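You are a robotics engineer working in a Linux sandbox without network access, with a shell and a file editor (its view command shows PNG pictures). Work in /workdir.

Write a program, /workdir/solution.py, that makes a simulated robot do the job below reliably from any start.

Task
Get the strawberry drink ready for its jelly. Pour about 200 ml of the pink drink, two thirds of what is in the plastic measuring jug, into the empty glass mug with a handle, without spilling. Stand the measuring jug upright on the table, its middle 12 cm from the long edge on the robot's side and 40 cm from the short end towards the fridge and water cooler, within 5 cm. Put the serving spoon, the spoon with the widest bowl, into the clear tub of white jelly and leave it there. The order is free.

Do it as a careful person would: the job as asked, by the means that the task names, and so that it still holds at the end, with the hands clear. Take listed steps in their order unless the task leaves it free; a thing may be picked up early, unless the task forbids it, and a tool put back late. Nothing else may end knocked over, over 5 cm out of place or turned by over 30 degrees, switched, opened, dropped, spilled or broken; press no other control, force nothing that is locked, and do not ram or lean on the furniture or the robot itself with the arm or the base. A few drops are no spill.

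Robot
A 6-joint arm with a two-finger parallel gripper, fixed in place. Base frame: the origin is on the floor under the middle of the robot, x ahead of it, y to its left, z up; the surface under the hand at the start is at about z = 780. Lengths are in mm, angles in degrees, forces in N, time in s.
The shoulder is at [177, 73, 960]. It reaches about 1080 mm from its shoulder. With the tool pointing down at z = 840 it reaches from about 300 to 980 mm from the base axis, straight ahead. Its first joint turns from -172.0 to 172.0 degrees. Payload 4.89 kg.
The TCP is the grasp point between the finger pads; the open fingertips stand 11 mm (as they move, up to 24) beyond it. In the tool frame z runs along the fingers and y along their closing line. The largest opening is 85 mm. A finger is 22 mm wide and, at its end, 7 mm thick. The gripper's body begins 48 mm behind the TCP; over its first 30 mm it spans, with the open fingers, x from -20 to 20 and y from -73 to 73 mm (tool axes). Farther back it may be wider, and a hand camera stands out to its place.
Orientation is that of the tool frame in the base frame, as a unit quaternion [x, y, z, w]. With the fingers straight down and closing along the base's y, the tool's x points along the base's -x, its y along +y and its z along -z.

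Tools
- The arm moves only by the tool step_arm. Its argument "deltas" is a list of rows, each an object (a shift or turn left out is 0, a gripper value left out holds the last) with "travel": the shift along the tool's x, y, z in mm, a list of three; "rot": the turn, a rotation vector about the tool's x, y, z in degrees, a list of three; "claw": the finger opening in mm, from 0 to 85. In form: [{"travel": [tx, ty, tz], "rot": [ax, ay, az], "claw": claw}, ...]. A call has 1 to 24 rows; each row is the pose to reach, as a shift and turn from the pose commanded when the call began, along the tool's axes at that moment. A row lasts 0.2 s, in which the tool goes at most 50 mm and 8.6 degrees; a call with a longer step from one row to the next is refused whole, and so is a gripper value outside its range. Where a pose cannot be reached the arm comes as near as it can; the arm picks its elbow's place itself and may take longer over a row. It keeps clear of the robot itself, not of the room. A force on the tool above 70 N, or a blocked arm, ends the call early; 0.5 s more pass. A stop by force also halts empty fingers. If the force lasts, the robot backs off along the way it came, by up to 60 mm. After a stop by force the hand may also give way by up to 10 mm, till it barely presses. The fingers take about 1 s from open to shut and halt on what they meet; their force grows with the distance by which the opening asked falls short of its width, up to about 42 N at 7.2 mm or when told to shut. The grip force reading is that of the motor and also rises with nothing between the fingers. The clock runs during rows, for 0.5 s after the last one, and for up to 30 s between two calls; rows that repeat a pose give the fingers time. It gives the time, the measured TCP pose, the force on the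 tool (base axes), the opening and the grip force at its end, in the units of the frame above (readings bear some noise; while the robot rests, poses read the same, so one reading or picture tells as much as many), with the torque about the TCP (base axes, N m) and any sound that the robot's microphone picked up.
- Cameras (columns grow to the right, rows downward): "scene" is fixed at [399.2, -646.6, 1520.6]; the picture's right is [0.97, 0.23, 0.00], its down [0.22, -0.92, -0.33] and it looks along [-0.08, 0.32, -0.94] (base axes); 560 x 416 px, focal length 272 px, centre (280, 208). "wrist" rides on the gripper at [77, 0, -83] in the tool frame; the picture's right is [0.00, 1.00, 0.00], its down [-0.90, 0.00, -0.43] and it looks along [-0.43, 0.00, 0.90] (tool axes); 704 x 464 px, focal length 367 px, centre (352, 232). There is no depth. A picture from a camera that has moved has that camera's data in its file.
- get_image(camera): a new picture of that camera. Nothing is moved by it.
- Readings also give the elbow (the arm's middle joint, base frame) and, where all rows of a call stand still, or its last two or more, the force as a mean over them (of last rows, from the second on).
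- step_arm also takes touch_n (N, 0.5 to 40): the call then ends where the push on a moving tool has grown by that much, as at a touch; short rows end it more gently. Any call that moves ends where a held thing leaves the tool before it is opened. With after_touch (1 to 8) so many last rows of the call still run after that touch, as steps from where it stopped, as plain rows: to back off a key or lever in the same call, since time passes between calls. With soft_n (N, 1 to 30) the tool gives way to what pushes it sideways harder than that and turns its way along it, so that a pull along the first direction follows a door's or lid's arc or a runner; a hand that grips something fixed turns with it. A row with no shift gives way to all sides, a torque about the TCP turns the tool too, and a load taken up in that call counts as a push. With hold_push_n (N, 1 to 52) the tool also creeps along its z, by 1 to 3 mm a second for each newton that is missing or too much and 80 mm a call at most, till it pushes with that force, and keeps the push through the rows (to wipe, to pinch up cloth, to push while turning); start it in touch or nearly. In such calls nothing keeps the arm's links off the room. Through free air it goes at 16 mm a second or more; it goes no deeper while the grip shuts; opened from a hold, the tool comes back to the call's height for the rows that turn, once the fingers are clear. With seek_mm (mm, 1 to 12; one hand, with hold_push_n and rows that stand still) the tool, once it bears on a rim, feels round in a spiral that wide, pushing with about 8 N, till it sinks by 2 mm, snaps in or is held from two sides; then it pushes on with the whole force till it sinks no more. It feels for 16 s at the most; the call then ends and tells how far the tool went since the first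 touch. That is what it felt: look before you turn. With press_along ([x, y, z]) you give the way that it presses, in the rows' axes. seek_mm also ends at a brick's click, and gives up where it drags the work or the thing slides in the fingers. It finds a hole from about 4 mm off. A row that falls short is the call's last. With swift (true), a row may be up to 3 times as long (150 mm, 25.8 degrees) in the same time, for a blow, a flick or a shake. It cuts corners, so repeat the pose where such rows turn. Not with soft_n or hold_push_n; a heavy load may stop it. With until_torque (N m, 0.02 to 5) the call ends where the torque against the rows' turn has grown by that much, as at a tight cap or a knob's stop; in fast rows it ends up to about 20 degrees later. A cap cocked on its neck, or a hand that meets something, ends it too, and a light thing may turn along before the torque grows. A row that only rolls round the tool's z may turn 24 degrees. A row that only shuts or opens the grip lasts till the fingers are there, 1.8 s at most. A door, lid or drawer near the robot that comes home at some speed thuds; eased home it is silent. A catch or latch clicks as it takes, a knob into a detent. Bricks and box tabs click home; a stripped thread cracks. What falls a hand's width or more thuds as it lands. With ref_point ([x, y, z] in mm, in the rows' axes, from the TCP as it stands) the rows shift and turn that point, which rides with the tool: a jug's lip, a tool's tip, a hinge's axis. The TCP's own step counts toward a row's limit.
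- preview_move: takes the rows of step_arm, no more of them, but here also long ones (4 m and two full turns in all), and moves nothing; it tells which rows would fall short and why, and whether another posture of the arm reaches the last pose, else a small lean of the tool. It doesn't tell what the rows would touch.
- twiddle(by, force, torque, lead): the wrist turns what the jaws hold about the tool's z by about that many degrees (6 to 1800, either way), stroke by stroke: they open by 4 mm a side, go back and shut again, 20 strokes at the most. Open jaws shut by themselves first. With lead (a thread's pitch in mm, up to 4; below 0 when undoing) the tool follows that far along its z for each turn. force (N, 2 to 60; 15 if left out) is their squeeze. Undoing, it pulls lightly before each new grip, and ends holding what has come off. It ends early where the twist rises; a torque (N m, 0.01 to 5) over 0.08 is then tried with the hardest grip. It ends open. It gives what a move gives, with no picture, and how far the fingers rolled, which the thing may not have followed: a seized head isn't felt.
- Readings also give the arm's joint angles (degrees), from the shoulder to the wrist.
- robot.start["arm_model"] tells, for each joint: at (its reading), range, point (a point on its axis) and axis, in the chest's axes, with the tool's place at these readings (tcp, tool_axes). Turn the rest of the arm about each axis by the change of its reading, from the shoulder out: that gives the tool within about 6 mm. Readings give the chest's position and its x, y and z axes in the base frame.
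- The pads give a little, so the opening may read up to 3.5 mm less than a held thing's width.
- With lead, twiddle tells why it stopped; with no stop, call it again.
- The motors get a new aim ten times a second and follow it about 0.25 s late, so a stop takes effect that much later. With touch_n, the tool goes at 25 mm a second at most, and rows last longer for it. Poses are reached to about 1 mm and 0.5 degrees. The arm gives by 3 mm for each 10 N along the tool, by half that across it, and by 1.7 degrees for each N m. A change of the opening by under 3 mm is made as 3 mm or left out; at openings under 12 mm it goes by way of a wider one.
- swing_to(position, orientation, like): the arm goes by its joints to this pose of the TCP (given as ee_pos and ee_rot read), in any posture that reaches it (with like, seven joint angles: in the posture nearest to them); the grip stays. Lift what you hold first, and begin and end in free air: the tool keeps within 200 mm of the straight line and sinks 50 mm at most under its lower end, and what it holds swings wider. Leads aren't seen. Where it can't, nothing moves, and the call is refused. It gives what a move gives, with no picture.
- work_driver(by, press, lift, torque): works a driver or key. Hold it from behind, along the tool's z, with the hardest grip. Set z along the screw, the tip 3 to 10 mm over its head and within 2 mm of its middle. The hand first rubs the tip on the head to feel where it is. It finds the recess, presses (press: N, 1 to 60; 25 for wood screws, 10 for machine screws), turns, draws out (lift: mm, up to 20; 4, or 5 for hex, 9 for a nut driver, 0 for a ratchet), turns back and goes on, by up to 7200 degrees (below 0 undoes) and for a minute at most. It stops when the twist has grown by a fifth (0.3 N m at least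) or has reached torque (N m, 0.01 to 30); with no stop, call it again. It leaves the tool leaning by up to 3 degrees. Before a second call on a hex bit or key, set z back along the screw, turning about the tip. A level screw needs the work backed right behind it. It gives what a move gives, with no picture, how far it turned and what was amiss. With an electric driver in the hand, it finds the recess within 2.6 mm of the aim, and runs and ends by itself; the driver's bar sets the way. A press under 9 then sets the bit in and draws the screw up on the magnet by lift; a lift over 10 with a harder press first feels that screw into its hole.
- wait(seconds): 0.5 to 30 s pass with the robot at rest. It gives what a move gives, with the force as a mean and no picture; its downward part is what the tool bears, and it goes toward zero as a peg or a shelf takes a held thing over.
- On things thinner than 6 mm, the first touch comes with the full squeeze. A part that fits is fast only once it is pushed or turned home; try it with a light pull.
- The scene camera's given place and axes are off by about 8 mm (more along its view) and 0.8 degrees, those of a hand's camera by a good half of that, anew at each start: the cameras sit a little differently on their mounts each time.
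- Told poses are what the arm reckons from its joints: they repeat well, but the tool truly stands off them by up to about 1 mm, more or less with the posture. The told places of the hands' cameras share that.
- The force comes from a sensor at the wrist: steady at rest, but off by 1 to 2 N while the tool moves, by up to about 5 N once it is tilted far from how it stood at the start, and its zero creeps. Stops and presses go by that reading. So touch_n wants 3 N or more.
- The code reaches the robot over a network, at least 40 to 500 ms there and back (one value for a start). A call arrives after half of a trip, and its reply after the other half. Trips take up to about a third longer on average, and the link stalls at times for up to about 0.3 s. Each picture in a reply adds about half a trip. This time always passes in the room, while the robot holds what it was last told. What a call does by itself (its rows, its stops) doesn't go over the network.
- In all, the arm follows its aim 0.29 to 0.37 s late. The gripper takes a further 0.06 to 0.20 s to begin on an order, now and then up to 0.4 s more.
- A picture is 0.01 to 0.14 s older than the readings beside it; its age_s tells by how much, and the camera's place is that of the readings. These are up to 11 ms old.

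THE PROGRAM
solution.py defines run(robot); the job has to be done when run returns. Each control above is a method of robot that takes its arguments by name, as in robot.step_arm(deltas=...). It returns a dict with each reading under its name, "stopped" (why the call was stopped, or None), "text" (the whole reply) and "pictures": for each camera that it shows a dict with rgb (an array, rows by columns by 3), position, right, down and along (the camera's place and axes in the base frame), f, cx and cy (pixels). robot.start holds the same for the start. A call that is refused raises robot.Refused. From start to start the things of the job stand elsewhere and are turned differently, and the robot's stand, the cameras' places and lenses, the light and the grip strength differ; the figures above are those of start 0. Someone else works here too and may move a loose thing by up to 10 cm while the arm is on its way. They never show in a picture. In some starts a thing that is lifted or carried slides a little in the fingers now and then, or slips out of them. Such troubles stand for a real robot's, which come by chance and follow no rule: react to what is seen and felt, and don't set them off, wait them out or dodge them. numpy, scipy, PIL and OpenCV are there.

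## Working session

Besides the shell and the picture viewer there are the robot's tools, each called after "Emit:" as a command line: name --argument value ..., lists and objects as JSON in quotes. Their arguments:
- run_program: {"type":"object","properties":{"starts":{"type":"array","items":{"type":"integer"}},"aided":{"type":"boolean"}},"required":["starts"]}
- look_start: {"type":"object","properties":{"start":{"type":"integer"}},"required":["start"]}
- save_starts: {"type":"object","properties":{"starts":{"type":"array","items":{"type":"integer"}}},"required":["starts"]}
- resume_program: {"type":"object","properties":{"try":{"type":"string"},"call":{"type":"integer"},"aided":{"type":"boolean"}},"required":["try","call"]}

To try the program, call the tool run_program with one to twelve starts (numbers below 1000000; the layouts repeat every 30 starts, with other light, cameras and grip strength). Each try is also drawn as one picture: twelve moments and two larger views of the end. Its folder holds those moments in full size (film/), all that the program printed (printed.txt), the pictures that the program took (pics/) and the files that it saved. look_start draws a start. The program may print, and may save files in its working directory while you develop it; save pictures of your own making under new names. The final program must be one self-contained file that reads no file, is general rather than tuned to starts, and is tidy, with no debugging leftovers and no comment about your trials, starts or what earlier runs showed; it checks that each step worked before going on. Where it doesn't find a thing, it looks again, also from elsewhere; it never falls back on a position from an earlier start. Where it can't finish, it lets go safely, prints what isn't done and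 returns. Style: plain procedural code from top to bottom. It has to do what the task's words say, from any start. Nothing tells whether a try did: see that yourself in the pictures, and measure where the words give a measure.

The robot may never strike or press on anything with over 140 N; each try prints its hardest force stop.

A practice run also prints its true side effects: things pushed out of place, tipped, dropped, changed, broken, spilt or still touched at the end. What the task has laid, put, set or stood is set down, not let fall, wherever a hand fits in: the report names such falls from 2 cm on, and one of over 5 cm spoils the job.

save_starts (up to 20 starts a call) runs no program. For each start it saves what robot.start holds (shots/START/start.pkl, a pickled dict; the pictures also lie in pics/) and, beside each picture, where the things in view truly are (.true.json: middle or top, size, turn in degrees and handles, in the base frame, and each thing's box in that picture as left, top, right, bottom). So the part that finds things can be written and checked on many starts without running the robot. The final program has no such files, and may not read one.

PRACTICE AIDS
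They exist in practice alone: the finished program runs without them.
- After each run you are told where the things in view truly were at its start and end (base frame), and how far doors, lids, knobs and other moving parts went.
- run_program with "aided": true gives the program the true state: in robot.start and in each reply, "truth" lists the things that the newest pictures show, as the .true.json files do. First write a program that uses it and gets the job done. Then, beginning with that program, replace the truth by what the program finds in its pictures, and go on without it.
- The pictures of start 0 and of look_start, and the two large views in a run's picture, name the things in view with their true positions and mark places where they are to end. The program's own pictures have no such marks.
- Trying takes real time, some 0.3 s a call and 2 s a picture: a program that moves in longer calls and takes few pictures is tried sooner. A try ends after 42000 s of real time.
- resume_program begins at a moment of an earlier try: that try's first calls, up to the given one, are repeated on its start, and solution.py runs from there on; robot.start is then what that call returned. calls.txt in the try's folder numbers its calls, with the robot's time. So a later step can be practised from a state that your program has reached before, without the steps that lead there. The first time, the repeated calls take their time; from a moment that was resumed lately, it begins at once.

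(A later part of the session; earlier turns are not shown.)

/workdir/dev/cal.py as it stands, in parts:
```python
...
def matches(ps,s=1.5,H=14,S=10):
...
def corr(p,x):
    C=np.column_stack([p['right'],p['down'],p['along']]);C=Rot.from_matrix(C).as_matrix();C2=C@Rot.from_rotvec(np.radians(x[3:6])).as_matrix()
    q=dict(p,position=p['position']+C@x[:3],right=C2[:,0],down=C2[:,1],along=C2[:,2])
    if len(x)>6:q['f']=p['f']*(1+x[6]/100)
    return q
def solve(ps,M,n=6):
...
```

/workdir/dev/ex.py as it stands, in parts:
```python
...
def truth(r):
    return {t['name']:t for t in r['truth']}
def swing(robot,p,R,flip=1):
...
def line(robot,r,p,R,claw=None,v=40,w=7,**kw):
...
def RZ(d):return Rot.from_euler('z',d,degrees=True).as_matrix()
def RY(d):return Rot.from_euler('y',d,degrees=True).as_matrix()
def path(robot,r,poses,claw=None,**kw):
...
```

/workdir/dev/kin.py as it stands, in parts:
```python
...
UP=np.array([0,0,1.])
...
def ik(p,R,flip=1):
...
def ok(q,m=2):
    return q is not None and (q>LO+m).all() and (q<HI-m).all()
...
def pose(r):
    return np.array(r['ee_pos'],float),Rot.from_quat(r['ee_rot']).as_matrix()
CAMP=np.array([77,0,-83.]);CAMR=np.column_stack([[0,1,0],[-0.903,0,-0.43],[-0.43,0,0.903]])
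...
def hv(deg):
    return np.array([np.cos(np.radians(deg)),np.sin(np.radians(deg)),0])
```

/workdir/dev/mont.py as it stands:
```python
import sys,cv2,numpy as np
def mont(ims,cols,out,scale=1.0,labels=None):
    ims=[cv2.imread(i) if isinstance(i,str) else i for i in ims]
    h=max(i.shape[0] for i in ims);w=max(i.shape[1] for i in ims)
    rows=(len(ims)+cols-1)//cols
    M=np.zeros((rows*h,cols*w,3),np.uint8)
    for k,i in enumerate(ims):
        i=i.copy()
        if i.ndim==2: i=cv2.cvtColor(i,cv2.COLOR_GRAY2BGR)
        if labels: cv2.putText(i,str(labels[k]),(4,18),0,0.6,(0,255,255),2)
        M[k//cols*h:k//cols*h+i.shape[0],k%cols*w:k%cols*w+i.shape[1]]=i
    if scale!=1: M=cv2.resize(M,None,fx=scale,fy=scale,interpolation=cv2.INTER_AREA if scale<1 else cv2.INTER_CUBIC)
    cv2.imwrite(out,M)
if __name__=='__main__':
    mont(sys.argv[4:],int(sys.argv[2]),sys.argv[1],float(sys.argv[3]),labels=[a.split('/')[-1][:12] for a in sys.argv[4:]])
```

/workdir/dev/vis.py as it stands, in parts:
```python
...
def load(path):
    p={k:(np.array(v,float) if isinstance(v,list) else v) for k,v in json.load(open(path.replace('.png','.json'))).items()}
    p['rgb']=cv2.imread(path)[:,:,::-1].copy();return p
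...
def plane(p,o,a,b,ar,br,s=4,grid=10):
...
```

Emit:
run_program --starts '[30,31,32,33,34,35,36,37,38,39]' --aided true

```text
start 30: the program ran to its end; ended at 17 s after 12 calls; force stops 0; side effects: none; picture: runs/024_start30/film.png
truly, at the start (base frame, mm): measuring jug middle [700.0, -307.0, 852.0], turned -163.0 degrees; glass mug middle [525.0, -467.0, 846.0], turned 59.0 degrees; table front strip top [442.0, -513.0, 780.0], turned -135.0 degrees; serving spoon middle [170.0, -806.0, 791.0], turned 74.0 degrees; clear plastic tub middle [666.0, -644.0, 812.0], turned 43.0 degrees
truly, at the end (base frame, mm): measuring jug middle [700.0, -307.0, 852.0], turned -163.0 degrees; glass mug middle [525.0, -467.0, 846.0], turned 59.0 degrees; table front strip top [442.0, -513.0, 780.0], turned -135.0 degrees; serving spoon middle [170.0, -806.0, 791.0], turned 74.0 degrees; clear plastic tub middle [666.0, -644.0, 812.0], turned 43.0 degrees; coconut jelly middle [666.0, -645.0, 790.0]; milk powder sachet middle [997.0, -261.0, 786.0], turned -127.0 degrees
no ik [ 783.   -0. 1145.] None
fail survey
no ik [ 607. -547. 1160.] None
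fail survey
no ik [ 175. -840. 1002.] None
fail spoon
no ik [ 639. -615. 1064.] None
fail tub
no ik [ 735. -357. 1076.] None
fail jug
no ik [ 770. -281. 1076.] None
fail jug
{'measuring jug': [173.0, 120.0, 145.0], 'glass mug': [137.0, 88.0, 132.0], 'serving spoon': [268.0, 57.0, 21.0], 'clear plastic tub': [251.0, 178.0, 64.0]} 16.3

start 31: the program ran to its end; ended at 20 s after 20 calls; force stops 0; side effects: none; picture: runs/024_start31/film.png
truly, at the start (base frame, mm): measuring jug middle [684.0, -205.0, 852.0], turned 123.0 degrees; glass mug middle [510.0, -283.0, 846.0], turned -34.0 degrees; table front strip top [442.0, -442.0, 780.0], turned -135.0 degrees; serving spoon middle [301.0, -564.0, 791.0], turned 112.0 degrees; clear plastic tub middle [624.0, -553.0, 812.0], turned -74.0 degrees
truly, at the end (base frame, mm): measuring jug middle [684.0, -205.0, 852.0], turned 123.0 degrees; glass mug middle [510.0, -283.0, 846.0], turned -34.0 degrees; table front strip top [442.0, -442.0, 780.0], turned -135.0 degrees; serving spoon middle [301.0, -564.0, 791.0], turned 112.0 degrees; clear plastic tub middle [624.0, -553.0, 812.0], turned -74.0 degrees; milk powder sachet middle [997.0, -191.0, 786.0], turned -127.0 degrees
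no ik [ 607. -547. 1160.] None
fail survey
no ik [ 783.   -0. 1145.] None
fail survey
{'measuring jug': [173.0, 120.0, 145.0], 'glass mug': [137.0, 88.0, 132.0], 'serving spoon': [268.0, 57.0, 21.0], 'clear plastic tub': [251.0, 178.0, 64.0]} 19.6

start 32: the program ran to its end; ended at 24 s after 18 calls; force stops 0; side effects: none; picture: runs/024_start32/film.png
truly, at the start (base frame, mm): measuring jug middle [719.0, -114.0, 852.0], turned 51.0 degrees; glass mug middle [410.0, -359.0, 846.0], turned 44.0 degrees; table front strip top [442.0, -442.0, 780.0], turned -135.0 degrees; serving spoon middle [440.0, -608.0, 791.0], turned 55.0 degrees; clear plastic tub middle [715.0, -612.0, 812.0], turned 38.0 degrees
truly, at the end (base frame, mm): measuring jug middle [719.0, -114.0, 852.0], turned 51.0 degrees; glass mug middle [410.0, -359.0, 846.0], turned 44.0 degrees; table front strip top [442.0, -442.0, 780.0], turned -135.0 degrees; serving spoon middle [440.0, -608.0, 791.0], turned 55.0 degrees; clear plastic tub middle [715.0, -612.0, 812.0], turned 38.0 degrees; milk powder sachet middle [997.0, -191.0, 786.0], turned -127.0 degrees; orange drink sachet middle [1068.0, -92.0, 784.0], turned -141.0 degrees; melon drink sachet middle [1130.0, -171.0, 784.0], turned -124.0 degrees; sugar bowl lid middle [1107.0, -307.0, 856.0], turned -115.0 degrees
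no ik [ 783.   -0. 1145.] None
fail survey
no ik [ 607. -547. 1160.] None
fail survey
no ik [ 686. -585. 1064.] None
fail tub
{'measuring jug': [173.0, 120.0, 145.0], 'glass mug': [137.0, 88.0, 132.0], 'serving spoon': [268.0, 57.0, 21.0], 'clear plastic tub': [251.0, 178.0, 64.0]} 23.4

start 33: the program ran to its end; ended at 32 s after 20 calls; force stops 0; side effects: none; picture: runs/024_start33/film.png
truly, at the start (base frame, mm): measuring jug middle [663.0, -115.0, 852.0], turned -70.0 degrees; glass mug middle [399.0, -482.0, 846.0], turned -173.0 degrees; table front strip top [371.0, -442.0, 780.0], turned -135.0 degrees; serving spoon middle [151.0, -632.0, 791.0], turned -136.0 degrees; clear plastic tub middle [626.0, -604.0, 812.0], turned 149.0 degrees
truly, at the end (base frame, mm): measuring jug middle [663.0, -115.0, 852.0], turned -70.0 degrees; glass mug middle [399.0, -482.0, 846.0], turned -173.0 degrees; table front strip top [371.0, -442.0, 780.0], turned -135.0 degrees; serving spoon middle [151.0, -632.0, 791.0], turned -136.0 degrees; clear plastic tub middle [626.0, -604.0, 812.0], turned 149.0 degrees; milk powder sachet middle [926.0, -191.0, 786.0], turned -127.0 degrees; orange drink sachet middle [997.0, -92.0, 784.0], turned -141.0 degrees; sugar bowl lid middle [1036.0, -307.0, 856.0], turned -115.0 degrees; sugar bowl middle [1036.0, -307.0, 812.0], turned -115.0 degrees; melon drink sachet middle [1059.0, -171.0, 784.0], turned -124.0 degrees
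truly, parts that move: golden syrup bottle flip lid turns from 0 (shut) to 150 (open) degrees: -0 at the start, -0 to -0 on the way, -0 at the end
no ik [ 783.   -0. 1145.] None
fail survey
no ik [ 607. -547. 1160.] None
fail survey
{'measuring jug': [173.0, 120.0, 145.0], 'glass mug': [137.0, 88.0, 132.0], 'serving spoon': [268.0, 57.0, 21.0], 'clear plastic tub': [251.0, 178.0, 64.0]} 31.2

start 34: the program ran to its end; ended at 20 s after 16 calls; force stops 0; side effects: none; picture: runs/024_start34/film.png
truly, at the start (base frame, mm): measuring jug middle [698.0, -282.0, 852.0], turned 44.0 degrees; glass mug middle [480.0, -394.0, 846.0], turned 57.0 degrees; serving spoon middle [248.0, -578.0, 791.0], turned -124.0 degrees; clear plastic tub middle [778.0, -545.0, 812.0], turned 30.0 degrees
truly, at the end (base frame, mm): measuring jug middle [698.0, -282.0, 852.0], turned 44.0 degrees; glass mug middle [480.0, -394.0, 846.0], turned 57.0 degrees; serving spoon middle [248.0, -578.0, 791.0], turned -124.0 degrees; clear plastic tub middle [778.0, -545.0, 812.0], turned 30.0 degrees; milk powder sachet middle [997.0, -191.0, 786.0], turned -127.0 degrees; coconut jelly middle [778.0, -546.0, 790.0]; sugar bowl lid middle [1107.0, -307.0, 856.0], turned -115.0 degrees; orange drink sachet middle [1068.0, -92.0, 784.0], turned -141.0 degrees; sugar bowl middle [1107.0, -307.0, 812.0], turned -115.0 degrees; melon drink sachet middle [1130.0, -171.0, 784.0], turned -124.0 degrees
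no ik [ 783.   -0. 1145.] None
fail survey
no ik [ 607. -547. 1160.] None
fail survey
no ik [ 746. -521. 1064.] None
fail tub
no ik [ 705. -349. 1076.] [-40.93398214  61.32676527   2.57058145  39.34448973  83.96562178
 -15.06909798]
fail jug
{'measuring jug': [173.0, 120.0, 145.0], 'glass mug': [137.0, 88.0, 132.0], 'serving spoon': [268.0, 57.0, 21.0], 'clear plastic tub': [251.0, 178.0, 64.0]} 19.6

start 35: the program ran to its end; ended at 24 s after 16 calls; force stops 0; side effects: none; picture: runs/024_start35/film.png
truly, at the start (base frame, mm): measuring jug middle [670.0, -297.0, 852.0], turned -90.0 degrees; glass mug middle [435.0, -395.0, 846.0], turned 146.0 degrees; table front strip top [371.0, -442.0, 780.0], turned -135.0 degrees; serving spoon middle [45.0, -778.0, 791.0], turned 5.0 degrees; clear plastic tub middle [631.0, -637.0, 812.0], turned -59.0 degrees
truly, at the end (base frame, mm): measuring jug middle [670.0, -297.0, 852.0], turned -90.0 degrees; glass mug middle [435.0, -395.0, 846.0], turned 146.0 degrees; table front strip top [371.0, -442.0, 780.0], turned -135.0 degrees; serving spoon middle [45.0, -778.0, 791.0], turned 5.0 degrees; clear plastic tub middle [631.0, -637.0, 812.0], turned -59.0 degrees; coconut jelly middle [630.0, -637.0, 790.0]; milk powder sachet middle [926.0, -191.0, 786.0], turned -127.0 degrees; milk powder sachet tear strip middle [972.0, -225.0, 784.0], turned -127.0 degrees; sugar bowl lid middle [1036.0, -307.0, 856.0], turned -115.0 degrees; sugar bowl middle [1036.0, -307.0, 812.0], turned -115.0 degrees
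no ik [ 783.   -0. 1145.] None
fail survey
no ik [ 607. -547. 1160.] None
fail survey
no ik [  44. -812. 1002.] None
fail spoon
no ik [ 604. -607. 1064.] None
fail tub
{'measuring jug': [173.0, 120.0, 145.0], 'glass mug': [137.0, 88.0, 132.0], 'serving spoon': [268.0, 57.0, 21.0], 'clear plastic tub': [251.0, 178.0, 64.0]} 22.9

start 36: the program ran to its end; ended at 18 s after 16 calls; force stops 0; side effects: none; picture: runs/024_start36/film.png
truly, at the start (base frame, mm): measuring jug middle [674.0, -240.0, 852.0], turned -170.0 degrees; glass mug middle [500.0, -423.0, 846.0], turned -122.0 degrees; table front strip top [407.0, -477.0, 780.0], turned -135.0 degrees; serving spoon middle [64.0, -774.0, 791.0], turned -155.0 degrees; clear plastic tub middle [599.0, -646.0, 812.0], turned -35.0 degrees
truly, at the end (base frame, mm): measuring jug middle [674.0, -240.0, 852.0], turned -170.0 degrees; glass mug middle [500.0, -423.0, 846.0], turned -122.0 degrees; table front strip top [407.0, -477.0, 780.0], turned -135.0 degrees; serving spoon middle [64.0, -774.0, 791.0], turned -155.0 degrees; clear plastic tub middle [599.0, -646.0, 812.0], turned -35.0 degrees; milk powder sachet middle [962.0, -226.0, 786.0], turned -127.0 degrees; coconut jelly middle [598.0, -647.0, 790.0]
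no ik [ 607. -547. 1160.] None
fail survey
no ik [ 783.   -0. 1145.] None
fail survey
no ik [  64. -808. 1002.] None
fail spoon
no ik [ 574. -615. 1064.] None
fail tub
{'measuring jug': [173.0, 120.0, 145.0], 'glass mug': [137.0, 88.0, 132.0], 'serving spoon': [268.0, 57.0, 21.0], 'clear plastic tub': [251.0, 178.0, 64.0]} 17.9

start 37: the program ran to its end; ended at 23 s after 16 calls; force stops 0; side effects: none; picture: runs/024_start37/film.png
truly, at the start (base frame, mm): measuring jug middle [655.0, -146.0, 852.0], turned 20.0 degrees; glass mug middle [382.0, -485.0, 846.0], turned -64.0 degrees; table front strip top [407.0, -477.0, 780.0], turned -135.0 degrees; serving spoon middle [69.0, -825.0, 791.0], turned 5.0 degrees; clear plastic tub middle [703.0, -603.0, 812.0], turned -68.0 degrees
truly, at the end (base frame, mm): measuring jug middle [655.0, -146.0, 852.0], turned 20.0 degrees; glass mug middle [382.0, -485.0, 846.0], turned -64.0 degrees; table front strip top [407.0, -477.0, 780.0], turned -135.0 degrees; serving spoon middle [69.0, -825.0, 791.0], turned 5.0 degrees; clear plastic tub middle [703.0, -603.0, 812.0], turned -68.0 degrees; milk powder sachet middle [962.0, -226.0, 786.0], turned -127.0 degrees; orange drink sachet middle [1032.0, -127.0, 784.0], turned -141.0 degrees; melon drink sachet middle [1095.0, -206.0, 784.0], turned -124.0 degrees; sugar bowl lid middle [1071.0, -343.0, 856.0], turned -115.0 degrees; sugar bowl middle [1071.0, -343.0, 812.0], turned -115.0 degrees
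no ik [ 783.   -0. 1145.] None
fail survey
no ik [ 607. -547. 1160.] None
fail survey
no ik [  69. -859. 1002.] None
fail spoon
no ik [ 674. -576. 1064.] None
fail tub
{'measuring jug': [173.0, 120.0, 145.0], 'glass mug': [137.0, 88.0, 132.0], 'serving spoon': [268.0, 57.0, 21.0], 'clear plastic tub': [251.0, 178.0, 64.0]} 22.0

start 38: the program ran to its end; ended at 19 s after 18 calls; force stops 0; side effects: none; picture: runs/024_start38/film.png
truly, at the start (base frame, mm): measuring jug middle [651.0, -293.0, 852.0], turned 27.0 degrees; glass mug middle [502.0, -394.0, 846.0], turned -61.0 degrees; table front strip top [442.0, -442.0, 780.0], turned -135.0 degrees; serving spoon middle [112.0, -679.0, 791.0], turned -119.0 degrees; clear plastic tub middle [814.0, -632.0, 812.0], turned 45.0 degrees
truly, at the end (base frame, mm): measuring jug middle [651.0, -293.0, 852.0], turned 27.0 degrees; glass mug middle [502.0, -394.0, 846.0], turned -61.0 degrees; table front strip top [442.0, -442.0, 780.0], turned -135.0 degrees; serving spoon middle [112.0, -679.0, 791.0], turned -119.0 degrees; clear plastic tub middle [814.0, -632.0, 812.0], turned 45.0 degrees; milk powder sachet middle [997.0, -191.0, 786.0], turned -127.0 degrees; milk powder sachet tear strip middle [1043.0, -225.0, 784.0], turned -127.0 degrees; sugar bowl lid middle [1107.0, -307.0, 856.0], turned -115.0 degrees; sugar bowl middle [1107.0, -307.0, 812.0], turned -115.0 degrees; orange drink sachet middle [1068.0, -92.0, 784.0], turned -141.0 degrees; coconut jelly middle [814.0, -633.0, 790.0]
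truly, parts that move: dial turns from 0 (shut) to 355 (open) degrees: 0 at the start, 0 to 0 on the way, 0 at the end
no ik [ 607. -547. 1160.] None
fail survey
no ik [ 783.   -0. 1145.] None
fail survey
no ik [ 784. -606. 1064.] None
fail tub
{'measuring jug': [173.0, 120.0, 145.0], 'glass mug': [137.0, 88.0, 132.0], 'serving spoon': [268.0, 57.0, 21.0], 'clear plastic tub': [251.0, 178.0, 64.0]} 18.5

start 39: the program ran to its end; ended at 21 s after 16 calls; force stops 0; side effects: none; picture: runs/024_start39/film.png
truly, at the start (base frame, mm): measuring jug middle [629.0, -171.0, 852.0], turned -13.0 degrees; glass mug middle [412.0, -508.0, 846.0], turned -126.0 degrees; table front strip top [371.0, -442.0, 780.0], turned -135.0 degrees; serving spoon middle [103.0, -798.0, 791.0], turned 62.0 degrees; clear plastic tub middle [634.0, -620.0, 812.0], turned 96.0 degrees
truly, at the end (base frame, mm): measuring jug middle [629.0, -171.0, 852.0], turned -13.0 degrees; glass mug middle [412.0, -508.0, 846.0], turned -126.0 degrees; table front strip top [371.0, -442.0, 780.0], turned -135.0 degrees; serving spoon middle [103.0, -798.0, 791.0], turned 62.0 degrees; clear plastic tub middle [634.0, -620.0, 812.0], turned 96.0 degrees; milk powder sachet middle [926.0, -191.0, 786.0], turned -127.0 degrees; orange drink sachet middle [997.0, -92.0, 784.0], turned -141.0 degrees; sugar bowl lid middle [1036.0, -307.0, 856.0], turned -115.0 degrees; sugar bowl middle [1036.0, -307.0, 812.0], turned -115.0 degrees; melon drink sachet middle [1059.0, -171.0, 784.0], turned -124.0 degrees
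no ik [ 783.   -0. 1145.] None
fail survey
no ik [ 607. -547. 1160.] None
fail survey
no ik [ 105. -832. 1002.] None
fail spoon
no ik [ 607. -591. 1064.] None
fail tub
{'measuring jug': [173.0, 120.0, 145.0], 'glass mug': [137.0, 88.0, 132.0], 'serving spoon': [268.0, 57.0, 21.0], 'clear plastic tub': [251.0, 178.0, 64.0]} 20.8
```

```bash
cd /workdir && cat > solution.py <<'E'
import sys,os,pickle,json
sys.path.insert(0,'/workdir/dev')
from ex import *
D=np.diag([1,-1,-1.])
GP=np.array([72.5,0,102]);GR=RY(15)@D
def az(p):return np.degrees(np.arctan2(p[1],p[0]-60))
def run(robot):
    T=truth(robot.start);log=[]
    def snap(tag,r):
        if r is None:print('fail',tag);return
        g=robot.get_image(camera='wrist');T.update(truth(g));log.append((tag,g['pictures']['wrist'],pose(r),r['time']))
    def look(tag,tg,dist,roll=0):
        for lean in range(0,41,5):
            R=RZ(az(tg))@RY(-lean)@RZ(180+roll)@D
            p=tg-R@(CAMP+dist*CAMR[:,2])
            if ok(ik(p,R),12):break
        snap(tag,swing(robot,p,R))
    B=np.array([60,0,780.])
    V=[(-2,760,540,-50),(-22,680,500,30),(-45,800,540,-20),(-60,660,500,50),(-82,740,540,-30)]
    if az(robot.start['ee_pos'])<-45:V=V[::-1]
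    for a,rho,d,roll in V:
        look('survey',B+hv(a)*rho,d,roll)
    def at(n,off=0):
        t=T[n];c=np.array(t['centre'])-off*hv(t['yaw']);c[2]=780;return c,t['yaw']
    c,y=at('serving spoon');look('spoon',c,370)
    c,y=at('clear plastic tub');look('tub',c+UP*40,400)
    c,y=at('glass mug',24)
    for s in(-1,1):look('mug',c+UP*100,300,50*s)
    c,y=at('measuring jug',16.5)
    for s in(1,-1):look('jug',c+UP*100,320,50*s)
    for dy in (0,7,-7):
        p,R=c+RZ(y+dy)@GP,RZ(y+dy)@GR
        if ok(ik(p-R[:,2]*100,R)):
            snap('pre',swing(robot,p-R[:,2]*100,R));break
    pickle.dump((log,T),open('data.pkl','wb'))
E
rm -rf runs/024_*
```

```text
(no output)
```

Emit:
run_program --starts '[30,31,32,33,35,37,38,40,42,45,47,49]' --aided true

```text
start 30: the program ran to its end; ended at 39 s after 24 calls; force stops 0; side effects: none; picture: runs/025_start30/film.png
truly, at the start (base frame, mm): measuring jug middle [700.0, -307.0, 852.0], turned -163.0 degrees; glass mug middle [525.0, -467.0, 846.0], turned 59.0 degrees; table front strip top [442.0, -513.0, 780.0], turned -135.0 degrees; serving spoon middle [170.0, -806.0, 791.0], turned 74.0 degrees; clear plastic tub middle [666.0, -644.0, 812.0], turned 43.0 degrees
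truly, at the end (base frame, mm): measuring jug middle [700.0, -307.0, 852.0], turned -163.0 degrees; glass mug middle [525.0, -467.0, 846.0], turned 59.0 degrees; table front strip top [442.0, -513.0, 780.0], turned -135.0 degrees; serving spoon middle [170.0, -806.0, 791.0], turned 74.0 degrees; clear plastic tub middle [666.0, -644.0, 812.0], turned 43.0 degrees; coconut jelly middle [666.0, -645.0, 790.0]; milk powder sachet middle [997.0, -261.0, 786.0], turned -127.0 degrees

start 31: the program ran to its end; ended at 30 s after 24 calls; force stops 0; side effects: none; picture: runs/025_start31/film.png
truly, at the start (base frame, mm): measuring jug middle [684.0, -205.0, 852.0], turned 123.0 degrees; glass mug middle [510.0, -283.0, 846.0], turned -34.0 degrees; table front strip top [442.0, -442.0, 780.0], turned -135.0 degrees; serving spoon middle [301.0, -564.0, 791.0], turned 112.0 degrees; clear plastic tub middle [624.0, -553.0, 812.0], turned -74.0 degrees
truly, at the end (base frame, mm): measuring jug middle [684.0, -205.0, 852.0], turned 123.0 degrees; glass mug middle [510.0, -283.0, 846.0], turned -34.0 degrees; table front strip top [442.0, -442.0, 780.0], turned -135.0 degrees; serving spoon middle [301.0, -564.0, 791.0], turned 112.0 degrees; clear plastic tub middle [624.0, -553.0, 812.0], turned -74.0 degrees; milk powder sachet middle [997.0, -191.0, 786.0], turned -127.0 degrees

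start 32: the program ran to its end; ended at 37 s after 24 calls; force stops 0; side effects: none; picture: runs/025_start32/film.png
truly, at the start (base frame, mm): measuring jug middle [719.0, -114.0, 852.0], turned 51.0 degrees; glass mug middle [410.0, -359.0, 846.0], turned 44.0 degrees; table front strip top [442.0, -442.0, 780.0], turned -135.0 degrees; serving spoon middle [440.0, -608.0, 791.0], turned 55.0 degrees; clear plastic tub middle [715.0, -612.0, 812.0], turned 38.0 degrees
truly, at the end (base frame, mm): measuring jug middle [719.0, -114.0, 852.0], turned 51.0 degrees; glass mug middle [410.0, -359.0, 846.0], turned 44.0 degrees; table front strip top [442.0, -442.0, 780.0], turned -135.0 degrees; serving spoon middle [440.0, -608.0, 791.0], turned 55.0 degrees; clear plastic tub middle [715.0, -612.0, 812.0], turned 38.0 degrees; milk powder sachet middle [997.0, -191.0, 786.0], turned -127.0 degrees; orange drink sachet middle [1068.0, -92.0, 784.0], turned -141.0 degrees; melon drink sachet middle [1130.0, -171.0, 784.0], turned -124.0 degrees; sugar bowl lid middle [1107.0, -307.0, 856.0], turned -115.0 degrees

start 33: the program ran to its end; ended at 44 s after 24 calls; force stops 0; side effects: none; picture: runs/025_start33/film.png
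truly, at the start (base frame, mm): measuring jug middle [663.0, -115.0, 852.0], turned -70.0 degrees; glass mug middle [399.0, -482.0, 846.0], turned -173.0 degrees; table front strip top [371.0, -442.0, 780.0], turned -135.0 degrees; serving spoon middle [151.0, -632.0, 791.0], turned -136.0 degrees; clear plastic tub middle [626.0, -604.0, 812.0], turned 149.0 degrees
truly, at the end (base frame, mm): measuring jug middle [663.0, -115.0, 852.0], turned -70.0 degrees; glass mug middle [399.0, -482.0, 846.0], turned -173.0 degrees; table front strip top [371.0, -442.0, 780.0], turned -135.0 degrees; serving spoon middle [151.0, -632.0, 791.0], turned -136.0 degrees; clear plastic tub middle [626.0, -604.0, 812.0], turned 149.0 degrees; milk powder sachet middle [926.0, -191.0, 786.0], turned -127.0 degrees; orange drink sachet middle [997.0, -92.0, 784.0], turned -141.0 degrees; sugar bowl lid middle [1036.0, -307.0, 856.0], turned -115.0 degrees; sugar bowl middle [1036.0, -307.0, 812.0], turned -115.0 degrees; melon drink sachet middle [1059.0, -171.0, 784.0], turned -124.0 degrees

start 35: the program ran to its end; ended at 43 s after 24 calls; force stops 0; side effects: none; picture: runs/025_start35/film.png
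truly, at the start (base frame, mm): measuring jug middle [670.0, -297.0, 852.0], turned -90.0 degrees; glass mug middle [435.0, -395.0, 846.0], turned 146.0 degrees; table front strip top [371.0, -442.0, 780.0], turned -135.0 degrees; serving spoon middle [45.0, -778.0, 791.0], turned 5.0 degrees; clear plastic tub middle [631.0, -637.0, 812.0], turned -59.0 degrees
truly, at the end (base frame, mm): measuring jug middle [670.0, -297.0, 852.0], turned -90.0 degrees; glass mug middle [435.0, -395.0, 846.0], turned 146.0 degrees; table front strip top [371.0, -442.0, 780.0], turned -135.0 degrees; serving spoon middle [45.0, -778.0, 791.0], turned 5.0 degrees; clear plastic tub middle [631.0, -637.0, 812.0], turned -59.0 degrees; coconut jelly middle [630.0, -637.0, 790.0]; milk powder sachet middle [926.0, -191.0, 786.0], turned -127.0 degrees; milk powder sachet tear strip middle [972.0, -225.0, 784.0], turned -127.0 degrees; sugar bowl lid middle [1036.0, -307.0, 856.0], turned -115.0 degrees; sugar bowl middle [1036.0, -307.0, 812.0], turned -115.0 degrees
truly, parts that move: dial turns from 0 (shut) to 355 (open) degrees: 0 at the start, 0 to 0 on the way, 0 at the end

start 37: the program ran to its end; ended at 39 s after 24 calls; force stops 0; side effects: none; picture: runs/025_start37/film.png
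truly, at the start (base frame, mm): measuring jug middle [655.0, -146.0, 852.0], turned 20.0 degrees; glass mug middle [382.0, -485.0, 846.0], turned -64.0 degrees; table front strip top [407.0, -477.0, 780.0], turned -135.0 degrees; serving spoon middle [69.0, -825.0, 791.0], turned 5.0 degrees; clear plastic tub middle [703.0, -603.0, 812.0], turned -68.0 degrees
truly, at the end (base frame, mm): measuring jug middle [655.0, -146.0, 852.0], turned 20.0 degrees; glass mug middle [382.0, -485.0, 846.0], turned -64.0 degrees; table front strip top [407.0, -477.0, 780.0], turned -135.0 degrees; serving spoon middle [69.0, -825.0, 791.0], turned 5.0 degrees; clear plastic tub middle [703.0, -603.0, 812.0], turned -68.0 degrees; milk powder sachet middle [962.0, -226.0, 786.0], turned -127.0 degrees; orange drink sachet middle [1032.0, -127.0, 784.0], turned -141.0 degrees; melon drink sachet middle [1095.0, -206.0, 784.0], turned -124.0 degrees; sugar bowl lid middle [1071.0, -343.0, 856.0], turned -115.0 degrees; sugar bowl middle [1071.0, -343.0, 812.0], turned -115.0 degrees
truly, parts that move: dial turns from 0 (shut) to 355 (open) degrees: 0 at the start, 0 to 0 on the way, 0 at the end

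start 38: the program ran to its end; ended at 32 s after 24 calls; force stops 0; side effects: none; picture: runs/025_start38/film.png
truly, at the start (base frame, mm): measuring jug middle [651.0, -293.0, 852.0], turned 27.0 degrees; glass mug middle [502.0, -394.0, 846.0], turned -61.0 degrees; table front strip top [442.0, -442.0, 780.0], turned -135.0 degrees; serving spoon middle [112.0, -679.0, 791.0], turned -119.0 degrees; clear plastic tub middle [814.0, -632.0, 812.0], turned 45.0 degrees
truly, at the end (base frame, mm): measuring jug middle [651.0, -293.0, 852.0], turned 27.0 degrees; glass mug middle [502.0, -394.0, 846.0], turned -61.0 degrees; table front strip top [442.0, -442.0, 780.0], turned -135.0 degrees; serving spoon middle [112.0, -679.0, 791.0], turned -119.0 degrees; clear plastic tub middle [814.0, -632.0, 812.0], turned 45.0 degrees; milk powder sachet middle [997.0, -191.0, 786.0], turned -127.0 degrees; milk powder sachet tear strip middle [1043.0, -225.0, 784.0], turned -127.0 degrees; sugar bowl lid middle [1107.0, -307.0, 856.0], turned -115.0 degrees; sugar bowl middle [1107.0, -307.0, 812.0], turned -115.0 degrees; orange drink sachet middle [1068.0, -92.0, 784.0], turned -141.0 degrees; coconut jelly middle [814.0, -633.0, 790.0]
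truly, parts that move: golden syrup bottle flip lid turns from 0 (shut) to 150 (open) degrees: -0 at the start, -0 to -0 on the way, -0 at the end

start 40: the program ran to its end; ended at 31 s after 24 calls; force stops 0; side effects: none; picture: runs/025_start40/film.png
truly, at the start (base frame, mm): measuring jug middle [519.0, -362.0, 852.0], turned -19.0 degrees; glass mug middle [328.0, -448.0, 846.0], turned -116.0 degrees; table front strip top [407.0, -477.0, 780.0], turned -135.0 degrees; serving spoon middle [63.0, -829.0, 791.0], turned 175.0 degrees; clear plastic tub middle [672.0, -540.0, 812.0], turned 52.0 degrees
truly, at the end (base frame, mm): measuring jug middle [519.0, -362.0, 852.0], turned -19.0 degrees; glass mug middle [328.0, -448.0, 846.0], turned -116.0 degrees; table front strip top [407.0, -477.0, 780.0], turned -135.0 degrees; serving spoon middle [63.0, -829.0, 791.0], turned 175.0 degrees; clear plastic tub middle [672.0, -540.0, 812.0], turned 52.0 degrees; coconut jelly middle [673.0, -541.0, 790.0]; artificial flower bunch middle [461.0, -803.0, 877.0], turned -135.0 degrees
truly, parts that move: dial turns from 0 (shut) to 355 (open) degrees: 0 at the start, 0 to 0 on the way, 0 at the end

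start 42: the program ran to its end; ended at 34 s after 24 calls; force stops 0; side effects: none; picture: runs/025_start42/film.png
truly, at the start (base frame, mm): measuring jug middle [615.0, -139.0, 852.0], turned 101.0 degrees; glass mug middle [478.0, -470.0, 846.0], turned 64.0 degrees; table front strip top [407.0, -407.0, 780.0], turned -135.0 degrees; serving spoon middle [274.0, -413.0, 791.0], turned -129.0 degrees; clear plastic tub middle [717.0, -586.0, 812.0], turned 86.0 degrees
truly, at the end (base frame, mm): measuring jug middle [615.0, -139.0, 852.0], turned 101.0 degrees; glass mug middle [478.0, -470.0, 846.0], turned 64.0 degrees; table front strip top [407.0, -407.0, 780.0], turned -135.0 degrees; serving spoon middle [274.0, -413.0, 791.0], turned -129.0 degrees; clear plastic tub middle [717.0, -586.0, 812.0], turned 86.0 degrees; milk powder sachet middle [962.0, -155.0, 786.0], turned -127.0 degrees
truly, parts that move: golden syrup bottle flip lid turns from 0 (shut) to 150 (open) degrees: -0 at the start, -0 to -0 on the way, -0 at the end

start 45: the program ran to its end; ended at 38 s after 24 calls; force stops 0; side effects: none; picture: runs/025_start45/film.png
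truly, at the start (base frame, mm): measuring jug middle [595.0, -422.0, 852.0], turned -59.0 degrees; glass mug middle [499.0, -540.0, 846.0], turned -38.0 degrees; table front strip top [407.0, -477.0, 780.0], turned -135.0 degrees; serving spoon middle [177.0, -689.0, 791.0], turned -100.0 degrees; clear plastic tub middle [725.0, -652.0, 812.0], turned -35.0 degrees
truly, at the end (base frame, mm): measuring jug middle [595.0, -422.0, 852.0], turned -59.0 degrees; glass mug middle [499.0, -540.0, 846.0], turned -38.0 degrees; table front strip top [407.0, -477.0, 780.0], turned -135.0 degrees; serving spoon middle [177.0, -689.0, 791.0], turned -100.0 degrees; clear plastic tub middle [725.0, -652.0, 812.0], turned -35.0 degrees; coconut jelly middle [724.0, -652.0, 790.0]; artificial flower bunch middle [461.0, -803.0, 877.0], turned -135.0 degrees; woven flower basket middle [476.0, -807.0, 826.0], turned -135.0 degrees

start 47: the program ran to its end; ended at 33 s after 24 calls; force stops 0; side effects: none; picture: runs/025_start47/film.png
truly, at the start (base frame, mm): measuring jug middle [583.0, -314.0, 852.0], turned -8.0 degrees; glass mug middle [322.0, -493.0, 846.0], turned -28.0 degrees; table front strip top [371.0, -513.0, 780.0], turned -135.0 degrees; serving spoon middle [47.0, -747.0, 791.0], turned 39.0 degrees; clear plastic tub middle [700.0, -600.0, 812.0], turned 24.0 degrees
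truly, at the end (base frame, mm): measuring jug middle [583.0, -314.0, 852.0], turned -8.0 degrees; glass mug middle [322.0, -493.0, 846.0], turned -28.0 degrees; table front strip top [371.0, -513.0, 780.0], turned -135.0 degrees; serving spoon middle [47.0, -747.0, 791.0], turned 39.0 degrees; clear plastic tub middle [700.0, -600.0, 812.0], turned 24.0 degrees; milk powder sachet middle [926.0, -261.0, 786.0], turned -127.0 degrees; coconut jelly middle [700.0, -601.0, 790.0]; sugar bowl lid middle [1036.0, -378.0, 856.0], turned -115.0 degrees; sugar bowl middle [1036.0, -378.0, 812.0], turned -115.0 degrees; melon drink sachet middle [1059.0, -242.0, 784.0], turned -124.0 degrees

start 49: the program ran to its end; ended at 36 s after 24 calls; force stops 0; side effects: none; picture: runs/025_start49/film.png
truly, at the start (base frame, mm): measuring jug middle [469.0, -366.0, 852.0], turned 102.0 degrees; glass mug middle [294.0, -507.0, 846.0], turned -66.0 degrees; table front strip top [371.0, -513.0, 780.0], turned -135.0 degrees; serving spoon middle [114.0, -749.0, 791.0], turned -24.0 degrees; clear plastic tub middle [703.0, -626.0, 812.0], turned -130.0 degrees
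truly, at the end (base frame, mm): measuring jug middle [469.0, -366.0, 852.0], turned 102.0 degrees; glass mug middle [294.0, -507.0, 846.0], turned -66.0 degrees; table front strip top [371.0, -513.0, 780.0], turned -135.0 degrees; serving spoon middle [114.0, -749.0, 791.0], turned -24.0 degrees; clear plastic tub middle [703.0, -626.0, 812.0], turned -130.0 degrees
```

```bash
cd /workdir && python3 dev/mont.py view/a.png 4 0.68 $(ls runs/025_start35/pics/*wrist.png | tail -12)
```

```text
(no output)
```

View /workdir/view/a.png

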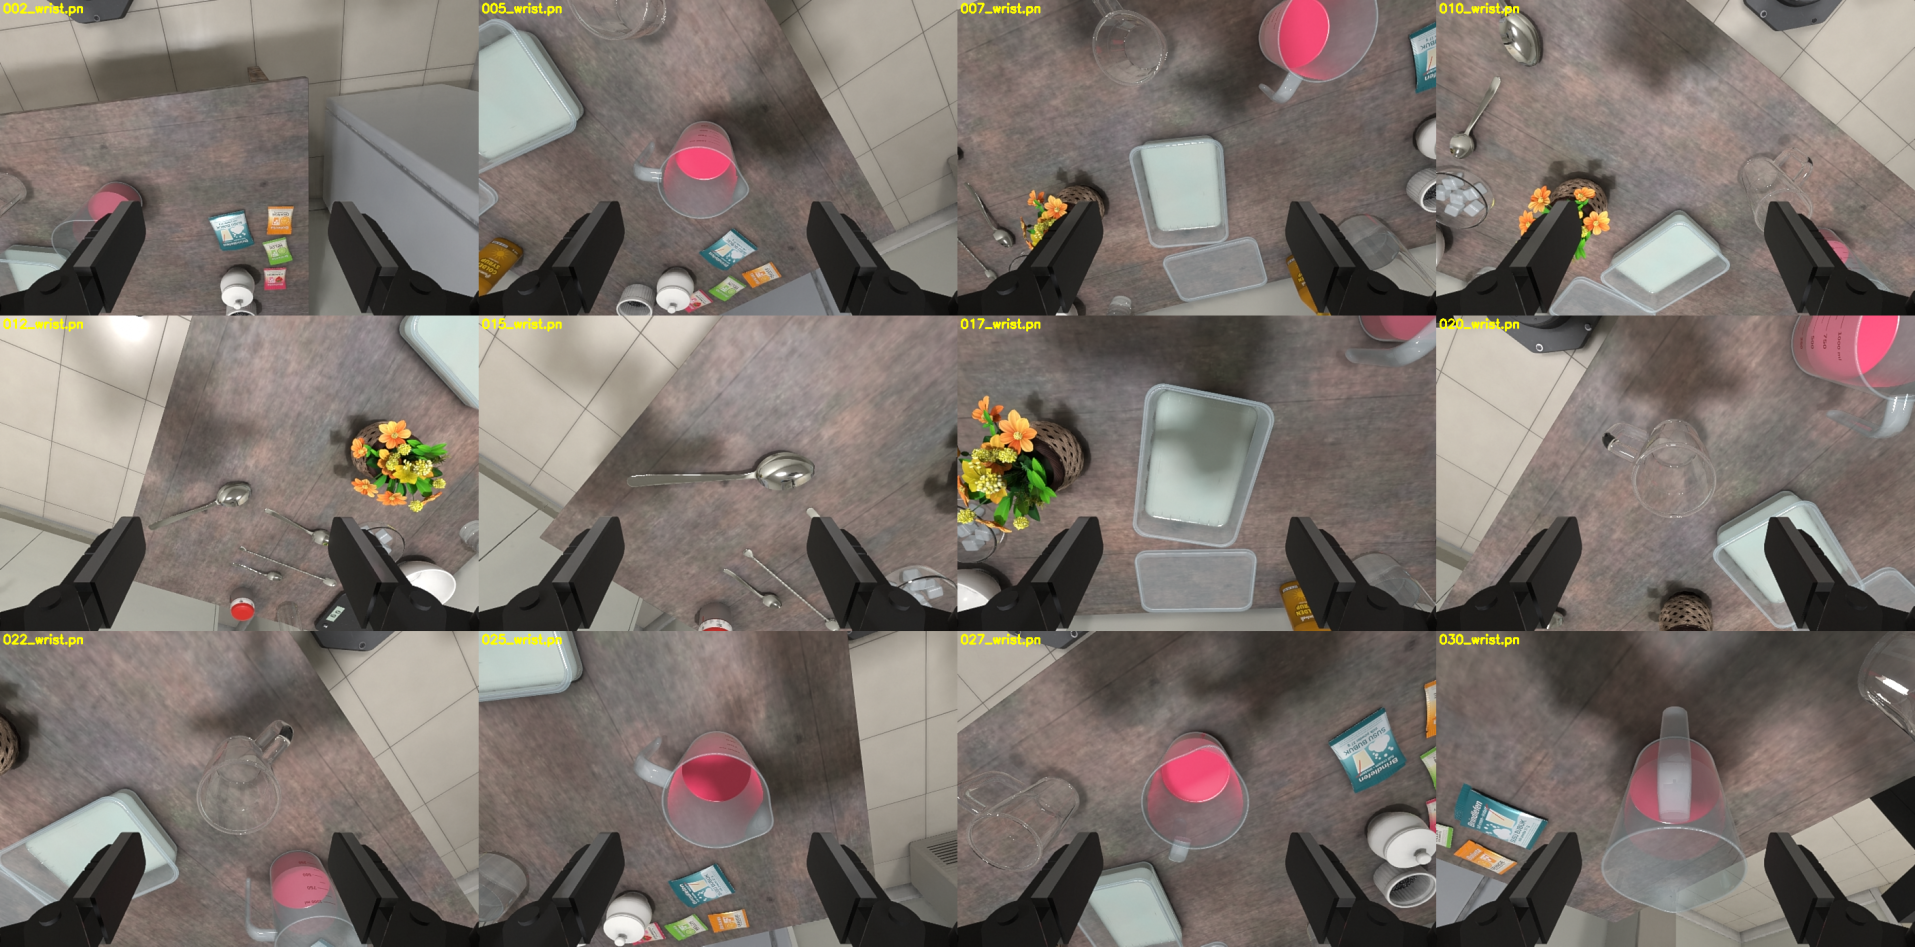

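```bash
cd /workdir && cat > dev/ds.py <<'E'
from cal import *
import pickle,time,os
def loadrun(d):
    log,T=pickle.load(open(d+'/data.pkl','rb'))
    ps=[]
    for tag,p,po,t in log:
        q={k:(np.array(v,float) if isinstance(v,(list,tuple)) else v) for k,v in p.items()};q['tag']=tag;q['pose']=po;ps.append(q)
    return ps,T
RUNS=sorted(glob.glob('/workdir/runs/025_*'))
def at(T,n):
    t=T[n];c=np.array(t['centre'])-{'measuring jug':16.5,'glass mug':24}.get(n,0)*hv(t['yaw']);c[2]=780;return c,t['yaw']
def calibrated(d):
    ps,T=loadrun(d);x=np.load(d+'/x.npy');return [corr(p,x) for p in ps],T
if __name__=='__main__':
  for d in RUNS:
    ps,T=loadrun(d)
    t=time.time();M=matches(ps[:5]);a=solve(ps[:5],M);t1=time.time()-t
    M2=matches(ps);b=solve(ps,M2);c=solve(ps,M2,9)
    np.save(d+'/x.npy',b[0])
    print(d[-2:],len(M),np.round(a[0],2),np.round(a[1:],2),round(t1,1),'|',len(M2),np.round(b[0],2),np.round(b[2],2),np.round(c[0][6:],2))
E
python3 dev/ds.py; python3 -c "
import sys;sys.path.insert(0,'/workdir/dev')
from ds import *
ps,T=loadrun(RUNS[0]);print({k:(v if k!='rgb' else v.shape) for k,v in ps[0].items()})"
```

```text
30 355 [ 0.45  1.4  -3.15 -0.   -0.42 -0.18] [4.26 0.23] 0.6 | 1934 [ 0.37  1.15 -3.   -0.02 -0.42 -0.19] 0.28 [-0.05  0.05 -0.95]
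31 358 [-2.72 -2.52  3.93  0.47  0.03 -0.32] [5.03 0.25] 0.6 | 1578 [-2.85 -3.66  4.32  0.38  0.04 -0.29] 0.32 [-0.08  0.01  0.81]
32 429 [ 3.11  0.61 -5.44  0.36  0.07  0.26] [3.27 0.22] 0.6 | 1997 [ 3.33  0.32 -5.23  0.34  0.05  0.26] 0.28 [-0.11  0.04  0.1 ]
33 381 [-1.13 -5.13  3.3   0.2   0.19  0.02] [5.43 0.26] 0.4 | 1804 [-1.27 -5.47  3.2   0.17  0.19  0.03] 0.27 [0.22 0.1  1.11]
35 434 [ 0.05  2.11  3.79  0.17  0.2  -0.03] [2.6  0.24] 0.6 | 2064 [ 0.23  2.35  3.7   0.18  0.2  -0.04] 0.25 [-0.05 -0.11  0.44]
37 446 [-1.41 -0.23 -3.27 -0.16 -0.06  0.4 ] [1.65 0.2 ] 0.6 | 1825 [-1.51 -0.14 -3.26 -0.15 -0.06  0.4 ] 0.27 [ 0.23  0.17 -2.4 ]
38 496 [-0.21 -0.33 -3.62 -0.06 -0.13  0.02] [2.36 0.17] 0.5 | 2030 [-0.22 -0.55 -3.62 -0.07 -0.13 -0.  ] 0.27 [0.04 0.05 0.32]
40 406 [ 3.44  1.36 -3.8  -0.09 -0.16 -0.1 ] [2.42 0.28] 0.6 | 1827 [ 2.87  0.94 -4.14 -0.16 -0.1  -0.08] 0.37 [-0.09  0.05 -0.45]
42 407 [ -2.53  -1.62 -10.2    0.18  -0.12   0.2 ] [5.53 0.19] 0.7 | 1873 [ -2.47  -1.95 -10.14   0.15  -0.13   0.21] 0.22 [0.07 0.03 0.21]
45 391 [ 1.19 -6.65 -0.71 -0.2  -0.26 -0.28] [3.61 0.24] 0.4 | 1917 [ 0.76 -6.29 -0.91 -0.17 -0.21 -0.29] 0.28 [-0.09  0.02  0.07]
47 371 [ 1.    1.22  3.33  0.2  -0.25 -0.29] [2.03 0.23] 0.5 | 1829 [ 1.22  1.21  3.42  0.2  -0.28 -0.31] 0.26 [-0.09 -0.03  0.69]
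49 404 [-0.34 -0.58  0.19  0.17 -0.   -0.13] [1.68 0.26] 0.6 | 2143 [ 0.02 -0.59  0.77  0.19 -0.06 -0.12] 0.33 [-0.29 -0.    1.64]
{'position': array([ 675.4,  156.2, 1267.4]), 'right': array([0.7877, 0.6161, 0.0014]), 'down': array([ 0.5566, -0.7125,  0.4273]), 'along': array([ 0.2643, -0.3357, -0.9041]), 'f': 367.2, 'cx': 352.0, 'cy': 232.0, 'age_s': 0.117, 'rgb': (464, 704, 3), 'tag': 'survey', 'pose': (array([ 723.6,   96.4, 1184.6]), array([[-6.16328033e-01,  7.87488988e-01, -9.21956668e-04],
       [ 7.87484988e-01,  6.16328033e-01,  2.67387433e-03],
       [ 2.67387433e-03,  9.21956668e-04, -9.99996000e-01]]))}
```

```bash
cd /workdir && cat > /tmp/a.py <<'E'
import sys;sys.path.insert(0,'/workdir/dev')
from ds import *
DS=[calibrated(d) for d in RUNS]
def avg(name,tags,z,ar,br,s):
    acc=[];ed=[]
    for ps,T in DS:
        c,y=at(T,name)
        for p in ps:
            if p['tag'] in tags:
                im=plane(p,c+UP*z,hv(y),hv(y+90),ar,br,s=s,grid=0).astype(np.float32);acc.append(im)
                g=np.log(im+10);e=np.sqrt((cv2.Sobel(g,-1,1,0)**2+cv2.Sobel(g,-1,0,1)**2).sum(2));ed.append(e/(e+.25))
    out=[]
    for im in (np.mean(acc,0),np.repeat(np.mean(ed,0)[...,None],3,2)*330):
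        im=np.clip(im,0,255).astype(np.uint8);o2=im.copy()
        for x in range(-140,141,20):
            if ar[0]<x<ar[1]:cv2.line(o2,(int((x-ar[0])*s),0),(int((x-ar[0])*s),im.shape[0]),(0,255,0),1);cv2.putText(im,str(x),(int((x-ar[0])*s),12),0,.4,(0,255,255),1)
            if br[0]<x<br[1]:cv2.line(o2,(0,int((br[1]-x)*s)),(im.shape[1],int((br[1]-x)*s)),(0,255,0),1)
        out.append(cv2.addWeighted(im,.8,o2,.2,0))
    return out
rows=[]
a=avg('serving spoon',['spoon'],15,(-150,150),(-40,40),3);rows.append(np.hstack(a))
a=avg('clear plastic tub',['tub'],64,(-150,150),(-100,100),3);rows.append(np.hstack(a))
a=avg('measuring jug',['jug'],144,(-90,110),(-70,70),3)[1:]+avg('measuring jug',['jug'],136,(-90,110),(-70,70),3)[1:]+avg('glass mug',['mug'],131,(-90,110),(-70,70),3)[1:];rows.append(np.hstack(a))
cv2.imwrite('view/a.png',np.vstack(rows))
E
python3 /tmp/a.py
```

```text
(no output)
```

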